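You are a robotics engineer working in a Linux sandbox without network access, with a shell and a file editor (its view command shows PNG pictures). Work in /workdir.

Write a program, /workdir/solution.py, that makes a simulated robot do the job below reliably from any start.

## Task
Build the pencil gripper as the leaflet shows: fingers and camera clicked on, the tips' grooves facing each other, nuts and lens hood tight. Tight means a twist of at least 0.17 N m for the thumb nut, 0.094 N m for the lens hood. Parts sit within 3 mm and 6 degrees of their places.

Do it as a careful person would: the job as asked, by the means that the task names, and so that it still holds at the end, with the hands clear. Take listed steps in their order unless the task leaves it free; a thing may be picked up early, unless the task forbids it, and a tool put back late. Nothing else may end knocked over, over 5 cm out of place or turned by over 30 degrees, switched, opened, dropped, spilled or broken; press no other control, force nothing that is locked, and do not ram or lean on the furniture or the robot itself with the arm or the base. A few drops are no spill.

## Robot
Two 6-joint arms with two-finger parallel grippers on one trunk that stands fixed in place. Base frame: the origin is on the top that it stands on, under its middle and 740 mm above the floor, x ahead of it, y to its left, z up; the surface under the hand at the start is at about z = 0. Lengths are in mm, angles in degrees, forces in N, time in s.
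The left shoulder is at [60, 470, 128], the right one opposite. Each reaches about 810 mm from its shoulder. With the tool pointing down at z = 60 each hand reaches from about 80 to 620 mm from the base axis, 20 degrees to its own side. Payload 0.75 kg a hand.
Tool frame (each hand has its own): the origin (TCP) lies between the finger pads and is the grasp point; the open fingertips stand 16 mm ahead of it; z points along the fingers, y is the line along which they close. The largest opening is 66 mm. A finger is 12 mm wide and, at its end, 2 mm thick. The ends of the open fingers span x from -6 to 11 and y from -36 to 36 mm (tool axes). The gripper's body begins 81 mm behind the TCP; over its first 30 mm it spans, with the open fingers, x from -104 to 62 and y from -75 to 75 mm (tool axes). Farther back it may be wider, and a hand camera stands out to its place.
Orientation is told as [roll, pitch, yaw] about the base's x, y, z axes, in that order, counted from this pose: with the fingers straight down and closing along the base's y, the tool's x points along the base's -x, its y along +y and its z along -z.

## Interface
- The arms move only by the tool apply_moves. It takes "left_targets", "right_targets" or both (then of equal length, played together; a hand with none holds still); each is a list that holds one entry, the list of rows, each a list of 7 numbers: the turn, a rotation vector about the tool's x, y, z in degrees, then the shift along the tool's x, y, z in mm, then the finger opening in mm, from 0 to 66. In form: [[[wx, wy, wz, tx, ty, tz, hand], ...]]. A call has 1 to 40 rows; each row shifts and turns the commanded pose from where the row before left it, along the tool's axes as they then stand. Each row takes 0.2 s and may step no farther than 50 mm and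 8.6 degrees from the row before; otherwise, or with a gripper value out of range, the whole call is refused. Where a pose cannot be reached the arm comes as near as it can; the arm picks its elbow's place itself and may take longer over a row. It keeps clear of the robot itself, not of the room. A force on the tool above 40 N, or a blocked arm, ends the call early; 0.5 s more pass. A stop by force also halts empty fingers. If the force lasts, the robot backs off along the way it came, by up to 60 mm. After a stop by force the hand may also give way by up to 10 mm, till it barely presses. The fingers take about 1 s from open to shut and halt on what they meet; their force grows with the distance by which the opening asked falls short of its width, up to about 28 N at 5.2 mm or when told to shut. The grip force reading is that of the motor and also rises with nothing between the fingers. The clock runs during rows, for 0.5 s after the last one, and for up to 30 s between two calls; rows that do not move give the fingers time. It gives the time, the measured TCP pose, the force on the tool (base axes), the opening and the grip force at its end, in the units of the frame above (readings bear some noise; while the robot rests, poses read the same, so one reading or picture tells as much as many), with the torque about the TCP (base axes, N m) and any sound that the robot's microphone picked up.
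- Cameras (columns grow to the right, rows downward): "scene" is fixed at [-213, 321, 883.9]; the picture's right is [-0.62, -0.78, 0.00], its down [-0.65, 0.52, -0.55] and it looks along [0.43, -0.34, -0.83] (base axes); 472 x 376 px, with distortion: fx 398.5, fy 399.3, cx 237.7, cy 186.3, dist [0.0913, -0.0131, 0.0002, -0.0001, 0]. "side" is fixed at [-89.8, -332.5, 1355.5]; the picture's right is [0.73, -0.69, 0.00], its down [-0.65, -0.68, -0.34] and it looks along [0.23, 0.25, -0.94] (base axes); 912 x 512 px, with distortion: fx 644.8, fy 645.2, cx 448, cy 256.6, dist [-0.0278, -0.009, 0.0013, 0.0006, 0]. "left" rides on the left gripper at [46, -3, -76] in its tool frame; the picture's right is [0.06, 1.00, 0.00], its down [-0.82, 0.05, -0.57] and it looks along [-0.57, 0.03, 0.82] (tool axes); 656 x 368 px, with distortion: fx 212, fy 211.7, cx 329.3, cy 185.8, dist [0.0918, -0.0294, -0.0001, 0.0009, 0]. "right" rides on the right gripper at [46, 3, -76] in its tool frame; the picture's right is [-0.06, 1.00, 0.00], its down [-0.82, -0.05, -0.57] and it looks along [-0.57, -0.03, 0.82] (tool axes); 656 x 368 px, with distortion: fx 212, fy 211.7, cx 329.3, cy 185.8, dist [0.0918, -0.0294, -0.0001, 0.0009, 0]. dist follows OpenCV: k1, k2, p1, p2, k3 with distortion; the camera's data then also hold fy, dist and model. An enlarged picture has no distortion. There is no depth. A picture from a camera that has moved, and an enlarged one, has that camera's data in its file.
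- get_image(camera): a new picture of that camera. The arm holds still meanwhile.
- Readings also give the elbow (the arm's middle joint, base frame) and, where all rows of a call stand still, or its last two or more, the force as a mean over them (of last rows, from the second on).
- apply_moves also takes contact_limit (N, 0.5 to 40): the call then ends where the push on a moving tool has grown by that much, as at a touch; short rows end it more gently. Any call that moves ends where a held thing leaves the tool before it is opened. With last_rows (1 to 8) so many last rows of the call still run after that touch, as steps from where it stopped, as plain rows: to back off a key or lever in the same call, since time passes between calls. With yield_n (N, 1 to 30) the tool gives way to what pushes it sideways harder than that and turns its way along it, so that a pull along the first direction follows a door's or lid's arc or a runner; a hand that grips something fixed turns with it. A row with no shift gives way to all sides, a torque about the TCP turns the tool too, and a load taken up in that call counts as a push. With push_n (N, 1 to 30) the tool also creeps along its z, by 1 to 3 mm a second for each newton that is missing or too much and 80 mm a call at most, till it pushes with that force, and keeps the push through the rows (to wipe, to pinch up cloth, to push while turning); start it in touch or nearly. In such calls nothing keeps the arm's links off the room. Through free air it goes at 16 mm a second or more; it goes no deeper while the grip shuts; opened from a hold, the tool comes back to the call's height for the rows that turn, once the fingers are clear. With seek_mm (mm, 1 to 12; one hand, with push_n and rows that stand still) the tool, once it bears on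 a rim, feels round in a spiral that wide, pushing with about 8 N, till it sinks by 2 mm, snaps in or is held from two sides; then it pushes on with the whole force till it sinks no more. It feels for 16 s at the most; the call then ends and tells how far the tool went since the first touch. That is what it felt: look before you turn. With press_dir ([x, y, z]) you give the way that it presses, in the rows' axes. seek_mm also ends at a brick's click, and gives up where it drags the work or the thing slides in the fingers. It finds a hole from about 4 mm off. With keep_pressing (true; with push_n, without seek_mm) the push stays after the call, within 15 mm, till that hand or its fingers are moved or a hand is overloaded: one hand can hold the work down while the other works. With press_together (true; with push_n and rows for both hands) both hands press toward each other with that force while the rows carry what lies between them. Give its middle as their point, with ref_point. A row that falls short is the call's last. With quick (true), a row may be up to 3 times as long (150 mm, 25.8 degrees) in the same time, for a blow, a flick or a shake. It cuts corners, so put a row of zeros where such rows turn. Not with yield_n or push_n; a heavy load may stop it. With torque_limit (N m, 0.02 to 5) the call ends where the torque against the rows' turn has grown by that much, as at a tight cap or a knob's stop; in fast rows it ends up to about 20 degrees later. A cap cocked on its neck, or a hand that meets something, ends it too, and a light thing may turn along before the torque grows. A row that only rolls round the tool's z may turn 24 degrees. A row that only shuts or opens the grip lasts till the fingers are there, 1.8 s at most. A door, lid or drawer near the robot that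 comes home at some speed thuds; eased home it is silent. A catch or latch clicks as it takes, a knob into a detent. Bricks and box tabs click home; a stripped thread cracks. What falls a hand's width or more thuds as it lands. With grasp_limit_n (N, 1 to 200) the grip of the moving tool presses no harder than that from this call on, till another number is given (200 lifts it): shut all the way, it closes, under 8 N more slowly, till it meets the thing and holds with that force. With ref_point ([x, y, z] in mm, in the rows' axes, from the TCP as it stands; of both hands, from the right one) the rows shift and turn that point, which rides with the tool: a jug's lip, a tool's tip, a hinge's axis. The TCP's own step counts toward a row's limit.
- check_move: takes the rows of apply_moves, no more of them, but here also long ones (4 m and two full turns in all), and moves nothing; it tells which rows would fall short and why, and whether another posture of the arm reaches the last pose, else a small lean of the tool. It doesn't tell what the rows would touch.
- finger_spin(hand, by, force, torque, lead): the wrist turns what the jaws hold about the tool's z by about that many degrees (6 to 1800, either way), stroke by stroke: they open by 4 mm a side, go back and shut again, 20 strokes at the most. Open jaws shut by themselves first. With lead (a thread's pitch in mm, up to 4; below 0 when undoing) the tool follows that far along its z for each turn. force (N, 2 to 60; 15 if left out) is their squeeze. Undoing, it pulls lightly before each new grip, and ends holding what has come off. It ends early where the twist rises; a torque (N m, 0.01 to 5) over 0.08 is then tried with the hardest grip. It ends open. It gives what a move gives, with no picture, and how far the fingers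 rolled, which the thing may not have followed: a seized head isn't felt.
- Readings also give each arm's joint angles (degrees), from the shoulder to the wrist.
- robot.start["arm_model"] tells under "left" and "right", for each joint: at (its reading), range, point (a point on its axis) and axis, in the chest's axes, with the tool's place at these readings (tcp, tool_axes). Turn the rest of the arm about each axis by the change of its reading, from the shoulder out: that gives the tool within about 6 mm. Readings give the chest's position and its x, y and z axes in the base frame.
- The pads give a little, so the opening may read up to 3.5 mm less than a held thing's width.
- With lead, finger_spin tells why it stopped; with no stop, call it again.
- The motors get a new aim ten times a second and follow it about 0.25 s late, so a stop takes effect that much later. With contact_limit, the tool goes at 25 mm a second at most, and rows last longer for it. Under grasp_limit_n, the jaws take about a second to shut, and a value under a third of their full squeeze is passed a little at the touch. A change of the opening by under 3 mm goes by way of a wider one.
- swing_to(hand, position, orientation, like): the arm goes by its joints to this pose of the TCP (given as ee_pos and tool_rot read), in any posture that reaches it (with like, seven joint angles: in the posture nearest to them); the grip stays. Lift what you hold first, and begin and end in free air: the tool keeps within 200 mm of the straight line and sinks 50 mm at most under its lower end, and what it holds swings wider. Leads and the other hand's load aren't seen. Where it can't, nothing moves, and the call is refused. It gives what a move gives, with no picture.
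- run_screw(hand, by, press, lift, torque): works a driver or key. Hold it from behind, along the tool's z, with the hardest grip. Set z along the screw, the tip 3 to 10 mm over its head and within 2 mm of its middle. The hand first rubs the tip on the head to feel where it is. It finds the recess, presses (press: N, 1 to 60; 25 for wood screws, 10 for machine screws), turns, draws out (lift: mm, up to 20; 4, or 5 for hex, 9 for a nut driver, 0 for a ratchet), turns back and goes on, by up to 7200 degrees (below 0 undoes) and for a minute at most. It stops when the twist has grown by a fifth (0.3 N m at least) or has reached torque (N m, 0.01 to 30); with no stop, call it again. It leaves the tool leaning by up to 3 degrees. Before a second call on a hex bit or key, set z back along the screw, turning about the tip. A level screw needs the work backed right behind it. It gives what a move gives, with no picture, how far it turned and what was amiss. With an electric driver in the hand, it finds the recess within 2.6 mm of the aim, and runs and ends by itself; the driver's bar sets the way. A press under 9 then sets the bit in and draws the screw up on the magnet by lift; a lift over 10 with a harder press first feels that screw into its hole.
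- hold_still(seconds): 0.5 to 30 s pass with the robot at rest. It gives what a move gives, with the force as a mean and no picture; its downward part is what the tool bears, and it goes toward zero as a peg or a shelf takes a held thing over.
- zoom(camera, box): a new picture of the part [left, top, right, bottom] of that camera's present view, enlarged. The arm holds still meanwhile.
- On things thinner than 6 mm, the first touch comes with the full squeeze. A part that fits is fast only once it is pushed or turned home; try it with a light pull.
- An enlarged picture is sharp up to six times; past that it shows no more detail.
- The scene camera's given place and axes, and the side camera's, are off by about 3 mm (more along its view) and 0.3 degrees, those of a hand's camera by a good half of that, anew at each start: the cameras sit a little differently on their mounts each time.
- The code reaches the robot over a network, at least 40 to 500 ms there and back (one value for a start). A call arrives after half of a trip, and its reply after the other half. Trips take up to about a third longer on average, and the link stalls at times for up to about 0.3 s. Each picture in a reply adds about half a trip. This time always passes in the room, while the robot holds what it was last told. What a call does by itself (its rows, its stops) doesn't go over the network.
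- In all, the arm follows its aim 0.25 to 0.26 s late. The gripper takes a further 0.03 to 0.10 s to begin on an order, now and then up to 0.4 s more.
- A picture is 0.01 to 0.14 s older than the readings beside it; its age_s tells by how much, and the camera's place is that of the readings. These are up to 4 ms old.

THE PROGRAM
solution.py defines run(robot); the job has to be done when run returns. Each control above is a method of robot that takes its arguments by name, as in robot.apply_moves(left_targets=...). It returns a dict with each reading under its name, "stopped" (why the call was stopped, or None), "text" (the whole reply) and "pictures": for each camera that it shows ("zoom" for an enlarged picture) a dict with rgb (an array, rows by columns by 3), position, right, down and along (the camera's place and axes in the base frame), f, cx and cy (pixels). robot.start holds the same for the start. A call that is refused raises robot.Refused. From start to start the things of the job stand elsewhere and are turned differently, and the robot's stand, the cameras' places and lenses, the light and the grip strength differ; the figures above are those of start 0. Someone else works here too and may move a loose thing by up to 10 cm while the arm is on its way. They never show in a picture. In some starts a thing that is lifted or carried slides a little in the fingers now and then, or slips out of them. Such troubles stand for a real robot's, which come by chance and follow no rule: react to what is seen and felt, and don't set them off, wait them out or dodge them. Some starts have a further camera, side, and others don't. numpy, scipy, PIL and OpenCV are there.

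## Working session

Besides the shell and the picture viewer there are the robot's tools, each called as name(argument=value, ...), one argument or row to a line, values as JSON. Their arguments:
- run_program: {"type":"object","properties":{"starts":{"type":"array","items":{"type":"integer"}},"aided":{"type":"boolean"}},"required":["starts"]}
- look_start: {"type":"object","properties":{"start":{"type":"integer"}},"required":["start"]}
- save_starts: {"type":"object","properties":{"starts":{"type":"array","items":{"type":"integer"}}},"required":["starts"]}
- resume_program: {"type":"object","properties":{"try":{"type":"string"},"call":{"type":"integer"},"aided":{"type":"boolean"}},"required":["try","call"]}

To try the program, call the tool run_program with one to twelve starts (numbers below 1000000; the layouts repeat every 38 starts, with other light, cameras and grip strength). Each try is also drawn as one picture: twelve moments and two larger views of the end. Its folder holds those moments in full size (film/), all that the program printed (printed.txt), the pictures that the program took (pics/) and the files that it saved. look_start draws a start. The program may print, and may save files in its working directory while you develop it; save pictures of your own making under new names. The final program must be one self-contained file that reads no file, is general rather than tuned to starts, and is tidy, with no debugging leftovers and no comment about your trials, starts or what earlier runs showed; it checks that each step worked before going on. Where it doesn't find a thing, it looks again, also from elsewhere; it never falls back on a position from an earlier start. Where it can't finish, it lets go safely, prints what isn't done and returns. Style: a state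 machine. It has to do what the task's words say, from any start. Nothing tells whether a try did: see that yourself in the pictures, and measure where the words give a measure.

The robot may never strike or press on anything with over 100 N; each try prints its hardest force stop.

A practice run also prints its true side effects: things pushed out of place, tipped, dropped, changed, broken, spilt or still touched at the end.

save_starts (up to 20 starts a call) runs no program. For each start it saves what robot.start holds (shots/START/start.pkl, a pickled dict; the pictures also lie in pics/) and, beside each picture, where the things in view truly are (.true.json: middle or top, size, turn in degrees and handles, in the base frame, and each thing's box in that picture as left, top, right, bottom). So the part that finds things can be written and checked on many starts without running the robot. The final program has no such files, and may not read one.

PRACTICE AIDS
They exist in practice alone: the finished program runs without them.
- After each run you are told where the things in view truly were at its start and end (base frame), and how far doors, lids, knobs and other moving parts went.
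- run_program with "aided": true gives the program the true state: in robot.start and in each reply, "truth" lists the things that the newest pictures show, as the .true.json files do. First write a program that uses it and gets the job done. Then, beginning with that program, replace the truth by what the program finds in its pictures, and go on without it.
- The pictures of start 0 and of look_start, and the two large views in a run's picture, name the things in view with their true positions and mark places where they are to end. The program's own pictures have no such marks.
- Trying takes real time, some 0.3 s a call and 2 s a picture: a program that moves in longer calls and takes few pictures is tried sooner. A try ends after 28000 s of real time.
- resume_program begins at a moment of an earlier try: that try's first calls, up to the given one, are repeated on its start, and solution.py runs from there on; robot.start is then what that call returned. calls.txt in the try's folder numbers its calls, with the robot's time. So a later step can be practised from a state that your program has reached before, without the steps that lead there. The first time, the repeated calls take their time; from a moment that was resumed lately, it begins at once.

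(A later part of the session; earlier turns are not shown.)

```bash
cd /workdir/dev; cat p_plan.py p_find.py
```

```text
from p_find import *

# ---------------------------------------------------------------- planning

def lattice(low, high, step):
    axes = [np.linspace(a, b, int(np.ceil((b - a) / step)) + 1) for a, b in zip(low, high)]
    return np.stack(np.meshgrid(*axes, indexing='ij'), -1).reshape(-1, len(axes))


def finger_points():
    levels = np.array([(-70, -22, 27, 4, 32), (-52, -26, 31, 4, 34), (-44, -23, 28.5, 4, 34), (-38, -20, 24, 4, 32),
                       (-30, -17.5, 17.5, 4, 23), (16, -1.5, 8.7, 0, 1.7)])
    points = []
    for z in np.r_[-70:-10:6, -10:17:2]:
        back, front, inner, outer = (np.interp(z, levels[:, 0], column) for column in levels.T[1:])
        points.append(lattice((back, inner, z), (front, outer, z), 5))
    return np.concatenate(points)


FINGER_POINTS = finger_points()
BODY_POINTS = np.concatenate([lattice(low, high, 7) for low, high in (
    ((-25, -77, -72), (25, 77, -72)), ((-110, -22, -94), (-25, 22, -94)), ((25, -22, -72), (62, 22, -72)),
    ((-115, -50, -135), (70, 50, -135)))])


@functools.lru_cache
def hand_points(opening):
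    one = FINGER_POINTS + (0, opening / 2, 0)
    return np.concatenate([one, one * (1, -1, 1), BODY_POINTS])


class Terrain:
    """The height of what stands on each square millimetre of the table, grown sideways by several margins."""
    CORNER, SIZE, MARGINS = Ground.CORNER, Ground.SIZE, (1, 4, 12)

    def __init__(self, things, unknown):
        height = np.kron(unknown, np.ones((Ground.STEP,) * 2)).astype(np.float32)
        for thing in things:
            low, relief = self.relief(thing)
            first, last = np.clip([low - self.CORNER, low - self.CORNER + relief.shape], 0, self.SIZE)
            skip = first - (low - self.CORNER)
            patch = height[first[0]:last[0], first[1]:last[1]]
            np.maximum(patch, relief[skip[0]:skip[0] + patch.shape[0], skip[1]:skip[1] + patch.shape[1]], out=patch)
        self.maps = {m: cv2.dilate(height, round_kernel(2 * m + 1)) for m in self.MARGINS}

    @staticmethod
    def relief(thing):
        T = thing.pose()
        if thing.relief is None or abs((T - thing.relief[0])[:3] * (60, 60, 60, 1)).max() > 0.5:
            shape, far = thing.shape().placed(T), 1e5
            low, high = np.floor(shape.corners().min(0)[:2]), np.ceil(shape.corners().max(0)[:2])
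            above = pose((*low, far)) @ np.diag([1.0, -1, -1, 1])
            depth = shape.placed(inv(above)).cast(lattice((0, 0), high - low, 1) * (1, -1) / far)[0]
            thing.relief = T, low.astype(int), np.maximum(far - depth, 0).reshape((high - low).astype(int) + 1)
        return thing.relief[1:]

    def gaps(self, points, margin):
        """How high the points are above what lies within the margin of them."""
        x, y = ((points[:, k] + (0.5 - self.CORNER[k])).astype(int) for k in (0, 1))
        return points[:, 2] - self.maps[margin].take(x * self.SIZE[1] + y, mode='clip')

    def clearance(self, points, margin):
        return self.gaps(points, margin).min()

    def bears(self, kind, T, slack):
        """Whether a thing at T neither floats over what is there nor sinks into it."""
        corners = carry(T, kind.shape.corners())
        return self.clearance(corners, 12) < slack and np.percentile(self.gaps(corners, 1), 60) > -slack and corners[:, 2].min() > -slack


def comfortable(q, spare=0):
    """Within the joints' range, not at full stretch, nor with the upper arm leaning far back, where the room is unknown."""
    return ((q > JOINT_RANGE[0] + spare) & (q < JOINT_RANGE[1] - spare)).all(-1) & (q[..., 2] > 22) & (q[..., 1] > -14)


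def strain(arm, T):
    """How ill a pose, or each of many, suits an arm; infinite where it lies beyond it."""
    q, wrist = arm.solve(T), T[..., :3, 3] - HAND * T[..., :3, 2] - arm.shoulder[:3, 3]
    cost = np.maximum(0, norm(wrist) - 555) / 20 + np.maximum(0, 200 - norm(wrist[..., :2])) / 20 + 0.1 * (q[..., 5] / 170) ** 2
    return np.where(comfortable(q, 3.5), cost, np.inf)


def joints_near(arm, T):
    """Joints that bring the tool's point to T's, with the hand leaning to or from the shoulder as far as that takes."""
    out = (T[:3, 3] - arm.shoulder[:3, 3]) * (1, 1, 0)
    across = unit(np.cross(out, (0, 0, 1))) * (1 if norm(out) > 380 else -1)
    for lean in range(0, 60, 2):
        q = arm.solve(pose(T[:3, 3], rot(across * lean * DEG) @ T[:3, :3]))
        if comfortable(q):
            return q
    return None


def raised(T, height):
    return pose((0, 0, height)) @ T


def upright_leg(arm, T, rise):
    """Joint angles along the way straight up from T, without T itself."""
    leg = [joints_near(arm, raised(T, dz)) for dz in np.linspace(0, rise, int(abs(rise) / 8) + 2)[1:]]
    if any(q is None for q in leg):
        raise Trouble('a pose is out of reach')
    return leg


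def route(arm, goal, terrain, points, gap, slope):
    """Legs of joint angles that lead up, across and down to the joints of the goal. On the way across, the points
    keep the gap to what lies under them and no more, as far as that slope allows; high things are gone round."""
    start = arm.joints
    first, last = arm.pose_at(start), arm.pose_at(goal)
    way = last[:3, 3] - first[:3, 3]
    shares = np.linspace(0, 1, int(max(norm(way) / 15, abs(goal - start).max() / 6)) + 2)
    across = [arm.pose_at(start + t * (goal - start)) for t in shares]
    aside, inward = unit(np.cross(way, (0, 0, 1))), unit((arm.shoulder - last)[:3, 3] * (1, 1, 0))
    bulges = [np.zeros(3)] + [size * side for size in (50, 100) for side in (aside, -aside, inward)]
    for margin in Terrain.MARGINS[::-1]:
        options = []
        for bulge in bulges:
            poses = [pose(bulge * min(1, 3 * t, 3 - 3 * t)) @ T for t, T in zip(shares, across)]
            needs = np.array([T[2, 3] + gap - terrain.clearance(carry(T, points), margin) for T in poses])
            needs[[0, -1]] = np.maximum(needs[[0, -1]], (first[2, 3], last[2, 3]))
            along = np.r_[0, np.cumsum(norm(np.diff([T[:2, 3] for T in poses], axis=0)) + 1)]
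            heights = (needs - slope * np.maximum(abs(along[:, None] - along) - 20, 0)).max(1)
            for rise in (0, 15, 40, 80):
                options.append(((heights[1:] + rise) @ np.diff(along) + 200 * (heights.max() + rise),
                                [raised(T, height + rise - T[2, 3]) for T, height in zip(poses, heights)]))
        for _, poses in sorted(options, key=lambda option: option[0]):
            level = list(itertools.takewhile(lambda q: q is not None, (joints_near(arm, T) for T in poses)))
            if len(level) == len(poses) and all(terrain.clearance(carry(arm.pose_at(q), points), margin) > gap - 4 for q in level):
                up, down = (upright_leg(arm, T, arm.pose_at(q)[2, 3] - T[2, 3]) for T, q in ((first, level[0]), (last, level[-1])))
                return [leg for leg in ([start, *up], level, [*down[::-1], goal]) if np.ptp(leg, axis=0).max() > 0.05]
    raise Trouble('no clear way was found')


def viewpoint(arm, spot, distance, terrain, yaw=0, lowest=0.0):
    """The tool's pose for the most upright view of the spot that the arm can take, if any."""
    options, points = [], hand_points(WIDEST)
    for lean, tilt in lattice((-42, -30), (42, 30), 6):
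        T = at(yaw=yaw) @ pose(turn=rot((tilt * DEG, 0, 0))) @ DOWN @ pitched(lean)
        slant = np.arccos(-T[2, :3] @ SIGHT) / DEG
        options.append(((slant / 15) ** 2 + (tilt / 15) ** 2, pose(spot - carry(T, LENS + distance * SIGHT)) @ T))
    least, best = np.inf, None
    for cost, T in sorted(options, key=lambda option: option[0]):
        if cost < least and T[2, 3] >= lowest:
            cost += strain(arm, T)
            if cost < least and terrain.clearance(carry(T, points), 12) > 25:
                least, best = cost, T
    return best


class Hold:
    """A way to hold a part: the tool's pose in the part's axes, the part's width there, and how ill it serves."""

    def __init__(self, tool, width, cost):
        self.tool, self.width, self.cost = tool, width, cost
        self.straight = lean_of(tool) < 3 and tool[2, 2] < 0 and norm(carry(tool, (0, 0, 12))[:2]) < 2.5


def holds(kind):
    pitches = (*range(-170, -30, 10), -45, *range(-32, 33, 8), 45, *range(40, 181, 10))
    for rank, (point, yaw, width) in enumerate(kind.grips):
        for flip, pitch in itertools.product((0, 180) if kind.period == 360 else (0,), pitches):
            ends = pose((0 if kind.threaded and not pitch else -3, 0, -11 - 3.5 * abs(np.sin(pitch * DEG))))
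            yield Hold(raised(at(*point, yaw + flip), 5) @ DOWN @ pitched(pitch) @ ends, width, 0.5 * rank)


class Stance:
    """A hand at a part: how ill it serves, the turn of the part's symmetry that it uses, and the fingers' opening."""

    def __init__(self, cost, turn=SAME, opening=None):
        self.cost, self.turn, self.opening = cost, turn, opening


class Errand:
    """An arm takes a part and brings it to its seat, or to a spot on the table where it can be taken better."""

    def __init__(self, cost, arm, part, hold, take, spot, put):
        self.cost, self.arm, self.part, self.hold, self.take, self.spot, self.put = cost, arm, part, hold, take, spot, put

    def grasp_pose(self):
        return self.part.pose() @ self.take.turn @ self.hold.tool


# The gaps beside the part, the margins round the fingers, and how ill those serve.
PICKING = ((7, 12, 0), (5, 4, 0.4), (4, 1, 1.5), (2.5, 1, 3))
PLACING = ((4, 4, 0), (3, 1, 0.7), (1.5, 1, 2))
RELAY_COST = 3.0


class Planner:
    """Finds the least ill way of a part to its seat, by spots on the table if need be. Shunned tool poses cost more."""

    def __init__(self, cell, step, seat, shunned, part, hold=None):
        self.arms, self.kind, self.shunned, self.part = cell.arms, step.kind, shunned, part
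        self.terrain, self.holds = terrain_of(cell, part), [*holds(step.kind), *([hold] if hold else [])]
        self.tools = np.array([each.tool for each in self.holds])
        puts = self.stances(seat, step.kind.turns, step.entry + 6, PLACING, step.sink)
        # For each arm and hold: the cost of the way on, its first spot, and the stance there.
        self.direct = {(arm, each): (put.cost + max(0, lean_of(each.tool) - 34) / 2, None, put)
                       for (arm, each), put in puts.items() if each.straight or not step.kind.threaded}
        self.relayed = {}
        if hold:
            self.takes = {(arm, hold): Stance(0) for arm in self.arms if arm.tool is part.parent}
        else:
            self.takes = self.stances(part.pose(), step.kind.likes, 20, PICKING, keep_near=0.5)

    def stances(self, T, turns, rise, gaps, sink=0.0, keep_near=0.0):
        """For each arm and hold, the best way to have it on the part at T, and to rise from there.
        The finger ends may meet things over the last sink mm."""
        found, tools = {}, T @ np.array(turns)[:, None] @ self.tools
        turn, hold = np.nonzero((tools[..., 2, 2] < -0.6) & (abs(tools[..., 2, 1]) < (0.7 if self.part.propped else 0.25)))
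        tools = tools[turn, hold]
        for arm in self.arms:
            costs = (lean_of(tools) / 20 + np.maximum(strain(arm, tools), strain(arm, raised(tools, rise)))
                     + keep_near * (1 - nearness(raised(tools, 45), arm.pose()))
                     + sum(5 * nearness(tools, other) for who, other in self.shunned if who is arm))
            for i, (gap, margin, extra) in itertools.product(np.argsort(costs)[:np.isfinite(costs).sum()], gaps):
                key, opening = (arm, self.holds[hold[i]]), min(self.holds[hold[i]].width + 2 * gap, WIDEST)
                if key not in found or costs[i] + extra < found[key].cost:
                    if self.terrain.clearance(carry(tools[i], hand_points(opening)), margin) > 0.3 - sink:
                        found[key] = Stance(costs[i] + extra, turns[turn[i]], opening)
        return found

    def spots(self):
        """For one free place after the other, the ways in which the part can be laid there."""
        kind, upright = self.kind, any(hold.straight for _, hold in self.takes) and self.part.pose()[2, 2] > 0.9
        lays = [at()] * (kind is not BOARD) + [lay for lay in kind.lays if not upright and abs(lay[2, 2]) < 0.5]
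        for place in free_places(self.terrain, 0.8 * kind.radius):
            spots = [at(*place, 0, yaw) @ at(*-carry(lay, kind.centre)[:2]) @ lay
                     for lay in lays for yaw in range(0, 360 if lean_of(lay) > 1 else kind.period or 1, 30)]
            spots = [T for T in spots if self.terrain.clearance(carry(T, lattice(kind.low - 6, kind.high + 6, 12)) * (1, 1, 0), 12) >= 0]
            yield [(T, self.stances(T, kind.likes, 20, PICKING)) for T in spots]

    def best(self, detour):
        errands = [Errand(hold.cost + take.cost + extra + ways[arm, hold][0], arm, self.part, hold, take, *ways[arm, hold][1:])
                   for ways, extra in ((self.direct, detour), (self.relayed, 0))
                   for (arm, hold), take in self.takes.items() if (arm, hold) in ways]
        return min(errands, key=lambda errand: errand.cost, default=None)

    def errand(self, detour=0.0):
        """The best errand, if any; a detour by the table is worth so much."""
        if not self.takes or not self.direct:
            return None
        enough = RELAY_COST + 0.7 + min(take.cost for take in self.takes.values()) + min(way[0] for way in self.direct.values())
        known, more, none = [], self.spots(), (np.inf,)
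        for tried in range(25):
            if self.best(detour) and self.best(detour).cost < enough + 0.2 * tried ** 2:
                break
            known += next(more, [])
            for spot, stances in 3 * known:
                rest = RELAY_COST + min((stance.cost + key[1].cost + min(self.direct.get(key, none)[0], self.relayed.get(key, none)[0])
                                         for key, stance in stances.items()), default=np.inf)
                for key, stance in stances.items():
                    if stance.cost + rest < self.relayed.get(key, none)[0]:
                        self.relayed[key] = stance.cost + rest, spot, stance
        return self.best(detour)


def free_places(terrain, radius):
    """Places on the table with so much room round them, the handiest first."""
    taken, patch = [], np.concatenate([ring(disc(2 * share * radius), 0) for share in (0.2, 0.6, 1)])
    for place in sorted(lattice((90, -350), (440, 350), 25), key=lambda place: norm((place - (170, 0)) * (0.6, 1))):
        if terrain.clearance(patch + (*place, 0), 12) >= 0 and all(norm(place - other) > 30 for other in taken):
            taken.append(place)
            yield place


def nearness(A, B):
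    """One for the same pose, fading as the two differ."""
    angle = np.arccos(np.clip(((A[..., :3, :3] * B[:3, :3]).sum((-2, -1)) - 1) / 2, -1, 1))
    return np.exp(-(norm(A[..., :3, 3] - B[:3, 3]) / 30) ** 2 - (angle / (20 * DEG)) ** 2)


def terrain_of(cell, without=None, known_only=False):
    things = [thing for thing in cell.things if thing is not without and not thing.held]
    return Terrain(things, cell.ground.height * (not known_only))
from p_sight import *

# ---------------------------------------------------------------- finding things

def likely_places(picture, kind, colours, free, scale):
    """Pixels round which edges of all directions and the kind's tints lie thick; scale is in pixels to the mm."""
    gx, gy = (cv2.Scharr(cv2.resize(picture.tone, colours.shape[1::-1], interpolation=cv2.INTER_AREA), -1, *way) / 32
              for way in ((1, 0), (0, 1)))
    tensor = np.dstack([(gx * gx).sum(2), (gx * gy).sum(2), (gy * gy).sum(2)])
    tinted = cv2.dilate(np.max([likeness(colours, tint) for tint in kind.tints], 0), np.ones((3, 3)))
    weight, size = free * tinted / (tensor[..., 0] + tensor[..., 2] + 0.1), 0.45 * kind.radius * scale / COARSE
    xx, xy, yy = cv2.GaussianBlur(tensor * weight[..., None], (0, 0), size, borderType=cv2.BORDER_CONSTANT).transpose(2, 0, 1)
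    corner = ((xx + yy) / 2 - np.hypot((xx - yy) / 2, xy)) * size
    vs, us = np.nonzero((corner >= cv2.dilate(corner, np.ones((2 * int(size) + 1,) * 2))) & (corner > 0.12))
    return (np.c_[us, vs][np.argsort(-corner[vs, us])[:6]] + 0.5) * COARSE - 0.5


def on_plane(picture, camera, pixel, height):
    ray = camera[:3, :3] @ np.r_[picture.rays(pixel), 1]
    return camera[:3, 3] + ray * (height - camera[2, 3]) / ray[2]


class Sighting:
    """A fit of a kind that lies on the table in one of its lays, or is propped (lay None).
    Of two readings of one place, that with more edges to show is worth more."""

    def __init__(self, kind, T, fit, score, lay):
        self.kind, self.T, self.fit, self.score, self.lay = kind, T, fit, score, lay
        self.worth = (score - FOUND) * np.sqrt(fit.length)

    def enter(self, eye, picture, thing=None):
        """Makes it a thing of the cell, or what is known of this thing."""
        thing = thing or eye.cell.add(self.kind, self.T, 0)
        thing.put_down(None, self.T, spread(50, 30) if self.lay is None else on_table(self.T, 50, 30), self.lay is None)
        thing.score, thing.resting = self.score, self.kind.rest is not None and self.lay is self.kind.lays[0]
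        eye.accept(picture, thing, self.fit, self.kind.centre, self.kind.radius)
        return thing


def table_sightings(eye, picture, screen, kind, pixel, lay):
    """Tries the kind near the pixel, lying in this way and turned every way."""
    camera, shape, centre, trials = eye.place(picture), kind.shape_at(lay), carry(lay, kind.centre), []
    spot = on_plane(picture, camera, pixel, centre[2])
    size = kind.radius * picture.f / norm(spot - camera[:3, 3])
    shrink, period = int(np.clip(size / 22, 2, 5)), 360 if lean_of(lay) > 1 else kind.period
    for yaw in np.linspace(0, period, int(period * DEG * size / (2.6 * shrink)) + 1, endpoint=False):
        T = at(*spot[:2], 0, yaw) @ at(*-centre[:2]) @ lay
        for score, shift, _ in slide(picture, shape, inv(camera) @ T, 0.8 * size + 8, screen, shrink, 1):
            if score > 0.33:
                trials.append((score, pose(on_plane(picture, camera, pixel + shift, centre[2]) - spot) @ T))
    for _, T in sorted(trials, key=lambda trial: -trial[0])[:4]:
        H = adjoint(inv(T)) @ eye.frame.motion()
        doubt = H @ eye.cell.estimate.cov @ H.T + on_table(T, 6, 8)
        fit = refine(picture, shape, inv(camera) @ T, inv(camera) @ T, doubt, screen, 3 + 2 * shrink, 4)
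        yield Sighting(kind, T, fit, eye.rate(picture, shape, fit, screen), lay)


def ranked(sightings):
    return sorted((each for each in sightings if each.worth > 0), key=lambda each: -each.worth)


def scan(eye, picture, wanted, tipped=()):
    """Sees again the known things in the picture and adds things of the wanted kinds, of which some may have tipped over.
    A thing of a poor score gives way to a better reading of the same place."""
    cell = eye.cell
    for thing in sorted(cell.lying(), key=lambda thing: -thing.kind.radius):
        if eye.in_view(picture, thing) > 0.6:
            eye.recognise(picture, thing)
    colours, scale = eye.colours(picture, picture.coarse()), picture.f / eye.frame.pose()[2, 3]
    for small in (False, True):
        doubtful = [thing for thing in cell.lying() if thing.score < SURE and thing.kind.radius <= 50]
        screen = eye.screen(picture, doubtful)
        free = 1 - cv2.dilate(covered(picture, screen), np.ones((3, 3)))
        if small:
            free *= 1 - too_broad(clutter(eye, picture, screen))
        for each in ranked(each for kind in wanted if (kind.radius <= 50) == small
                           for pixel in likely_places(picture, kind, colours, free, scale)
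                           for lay in (kind.lays if kind in tipped else kind.lays[:1])
                           for each in table_sightings(eye, picture, screen, kind, pixel, lay)):
            centre = carry(eye.place(picture) @ each.fit.T, each.kind.centre)
            rivals = [thing for thing in cell.things if thing.holds(centre, 4)]
            if all(thing in doubtful and thing.score < each.score - 0.03 for thing in rivals):
                cell.things = [thing for thing in cell.things if thing not in rivals]
                each.enter(eye, picture)


def sides_of(kind, step):
    """Directions, step radians apart, from which the kind can be seen; those that look alike count once."""
    index = np.arange(int(4 * np.pi / step ** 2)) + 0.5
    z, angle = 1 - 2 * index / len(index), index * np.pi * (3 - np.sqrt(5))
    likes, kept = np.array(kind.likes)[:, :3, :3], np.zeros((0, 3))
    for way in np.c_[np.sqrt(1 - z * z) * np.cos(angle), np.sqrt(1 - z * z) * np.sin(angle), z]:
        if not (kept @ (likes @ way).T > np.cos(0.7 * step)).any():
            kept = np.r_[kept, [way]]
    return kept


def unexplained(picture, known):
    """The picture with little heed for the edges of the known shape."""
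    marks = np.zeros(picture.size[::-1], np.uint8)
    us, vs = picture.project(outline(known, SAME, picture, None, 2)[0]).round().astype(int).clip(0, picture.size - 1).T
    marks[vs, us] = 1
    return picture.heeding(1 - 0.75 * cv2.dilate(marks, round_kernel(7)))


def propped_sightings(eye, picture, screen, kind, spot):
    """Tries the kind with its middle near the spot, turned every way in space. The picture heeds no known edges."""
    camera, middle, trials = eye.place(picture), pose(kind.centre), []
    spot, shape = carry(inv(camera), spot), kind.shape.placed(inv(middle))
    size = kind.radius * picture.f / norm(spot)
    shrink = int(np.clip(size / 14, 1, 10))
    for way in sides_of(kind, 0.3):
        facing = aligning(way, -unit(spot))
        for score, shift, spin in slide(picture, shape, pose(spot) @ facing, 0.7 * size + 8, None, shrink, 1, np.arange(0, 360, 10) * DEG):
            trials.append((score, shifted_in_view(picture, pose(spot, rot(unit(spot) * spin)) @ facing, shift)))
    for _, T in sorted(trials, key=lambda trial: -trial[0])[:8]:
        doubt = spread((4, 4, 0.06 * norm(spot)), 12, middle @ aligning((0, 0, 1), unit(T[:3, 3]) @ T[:3, :3]))
        T = start = T @ inv(middle)
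        for reach in (4 + 2 * shrink, 6):
            fit = refine(picture, kind.shape, T, start, doubt, screen, reach, 4)
            T = fit.T
        if fit.length:
            pixels = picture.project(carry(T, outline(kind.shape, T, picture, None, 4)[0]))
            new = min(1, 0.3 + picture.sample(pixels, picture.heed).mean())
            yield Sighting(kind, camera @ T, fit, new * eye.rate(picture, kind.shape, fit, screen, False), None)


def propped_guesses(eye, picture, kind, terrain):
    """The few places of a panorama where the kind most likely lies on other things."""
    known, camera, sightings = eye.screen(picture), eye.place(picture), []
    picture = unexplained(picture, known)
    colours = eye.colours(picture, picture.coarse())
    free = cv2.resize(picture.heed ** 2, colours.shape[1::-1], interpolation=cv2.INTER_AREA) * (1 - too_broad(clutter(eye, picture, known)))
    for pixel in likely_places(picture, kind, colours, free, picture.f / (camera[2, 3] - 40)):
        for height in (15, 65, 110, 150):
            spot = on_plane(picture, camera, pixel, height)
            if terrain.clearance(ring(disc(kind.radius), 0) + spot, 12) < 25 + 0.5 * kind.radius:
                sightings += [each for each in propped_sightings(eye, picture, known, kind, spot) if terrain.bears(kind, each.T, 20)]
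    best = []
    for each in sorted(sightings, key=lambda each: -each.score):
        if each.score > 0.3 and all(norm(carry(each.T, kind.centre) - carry(other.T, kind.centre)) > 30 for other in best):
            best.append(each)
    return best[:3]


def confirm(eye, part):
    """Looks closely at a loose part and at its neighbours. Tells whether it is there, be it turned or tipped over."""
    kind, picture = part.kind, eye.aim(part.corners(), 22)
    looser = spread(3, 6, pose(kind.centre)) if part.propped else on_table(part.pose(), 6, 10)
    fit, screen = eye.refit(picture, part, [(SAME, looser)]), eye.screen(picture, [part])
    score = max(eye.rate(picture, part.shape(), fit, screen, not part.propped), fit.quality - CLEAR + FOUND)
    pixel = picture.project(carry(inv(eye.place(picture)), part.middle()))
    others = ranked(each for lay in kind.lays if not part.propped for each in table_sightings(eye, picture, screen, kind, pixel, lay))
    if others and others[0].worth > 1.15 * Sighting(kind, None, fit, score, None).worth:
        others[0].enter(eye, picture, part)
    elif score < FOUND or not eye.see(picture, part, fit=fit):
        return False
    for thing in eye.cell.lying():
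        if thing is not part and thing.kind is not BASE and eye.in_view(picture, thing) > 0.6:
            eye.recognise(picture, thing)
    return True


def round_kernel(size):
    return cv2.getStructuringElement(cv2.MORPH_ELLIPSE, (size, size))


def clutter(eye, picture, known):
    """The coarse pixels that show neither bare table, nor a mere line on it, nor the known shape."""
    edges = norm(np.dstack([cv2.Scharr(picture.tone, -1, 1, 0), cv2.Scharr(picture.tone, -1, 0, 1)])) / 32 > 0.4
    busy = cv2.resize(edges.astype(np.float32), tuple(picture.size // COARSE), interpolation=cv2.INTER_AREA) > 0.3
    busy |= likeness(eye.colours(picture, picture.coarse()), 'table') < 0.2
    busy = (busy & (cv2.dilate(covered(picture, known), round_kernel(11)) == 0)).astype(np.uint8)
    return cv2.morphologyEx(cv2.morphologyEx(busy, cv2.MORPH_CLOSE, round_kernel(17)), cv2.MORPH_OPEN, round_kernel(13))


def too_broad(busy):
    """The clutter that is too broad to be a small part, as a printed card is."""
    core = (cv2.blur(busy.astype(np.float32), (61, 31)) > 0.8).astype(np.uint8)
    return cv2.dilate(core, np.ones((35, 65))) * cv2.morphologyEx(busy, cv2.MORPH_CLOSE, round_kernel(31))


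class Ground:
    """Where the table has been seen bare, and where something stands that is none of the known things."""
    CORNER, SIZE, STEP = np.array([-200, -900]), np.array([1100, 1800]), 4

    def __init__(self):
        self.seen, self.bare = np.zeros((2, *self.SIZE // self.STEP), bool)
        self.height = self.wall = np.zeros(self.seen.shape, np.float32)

    def mark(self, eye, picture, camera):
        busy = clutter(eye, picture, sum(thing.shape().placed(inv(camera) @ thing.pose()) for thing in eye.cell.things))
        cells = (np.indices(self.seen.shape).transpose(1, 2, 0) + 0.5) * self.STEP + self.CORNER
        pixels = picture.project(carry(inv(camera), np.pad(cells, ((0, 0), (0, 0), (0, 1)))))
        seen = picture.inside(pixels, 12)
        self.seen |= seen
        self.bare |= seen & (picture.sample(pixels / COARSE, cv2.dilate(busy, round_kernel(3)))[..., 0] == 0)
        self.rebuild()

    def rebuild(self):
        """Unknown things are taken to be as high as a tall part. Behind the last bare place, a card may lean."""
        rows = np.arange(len(self.bare), dtype=np.float32)[:, None]
        last = np.where(self.seen.any(0), (self.bare * rows).max(0, keepdims=True), len(rows)).astype(np.float32)
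        last = cv2.morphologyEx(last, cv2.MORPH_OPEN, np.ones((1, 21)))
        self.wall = np.clip((rows - np.maximum(last, (440 - self.CORNER[0]) / self.STEP)) * self.STEP * 1.85, 0, 268)
        self.height = np.maximum(self.wall, 60 * (self.seen & ~self.bare & (self.wall == 0)))
        self.height = np.maximum(self.height, cv2.dilate(self.wall * (self.wall > 65), np.ones((5, 5))))

    def walled(self, point):
        return self.wall[tuple(np.clip((point[:2] - self.CORNER) // self.STEP, 0, np.array(self.wall.shape) - 1).astype(int))] > 25


def covered(picture, shape):
    """The coarse pixels that the shape, given in the camera's axes, covers."""
    width, height = picture.size // COARSE
    pixels = (np.dstack(np.meshgrid(np.arange(width), np.arange(height))).reshape(-1, 2) + 0.5) * COARSE - 0.5
    return (shape.cast(picture.rays(pixels))[1] >= 0).reshape(height, width).astype(np.float32)


class Cell:
    """The robot and all that it knows of its table."""

    def __init__(self, robot):
        self.link, self.estimate, self.ground, self.things = Link(robot), Estimate(), Ground(), []
        self.arms = self.link.arms = [Arm(self.link, self.estimate, side) for side in ('left', 'right')]
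        for arm in self.arms:
            arm.eye = Eye(self, arm)
            self.add(PEDESTAL, at(*arm.shoulder[:2, 3]), 0)
        self.add(POLE, at(), 0)

    def add(self, kind, T, doubt):
        self.things.append(Thing(self.estimate, kind, None, T, doubt))
        return self.things[-1]

    def lying(self):
        """The base and the loose parts."""
        return [thing for thing in self.things if thing.parent is None and (thing.kind.grips or thing.kind is BASE)]

    def take_up(self, part, arm, turn, hold):
        """The fingers have shut on the part: they centre it and square it, and leave the rest of its pose as it was.
        From here on its axes are those of the turn of its symmetry that the hold goes by."""
        if part.resting:
            self.add(part.kind.rest, part.pose(), on_table(part.pose(), 1.5, 2))
        off = twist_between(PADS, inv(arm.pose()) @ part.pose() @ turn @ hold @ PADS) * (1, 0, 1, 0, 1, 0)
        part.resting, part.held = False, True
        part.put(arm.tool, twisted(PADS, off) @ inv(hold @ PADS), spread(0.1, 0.3))
        part.loosen(in_hand(part, 0.4, 1.0))
```

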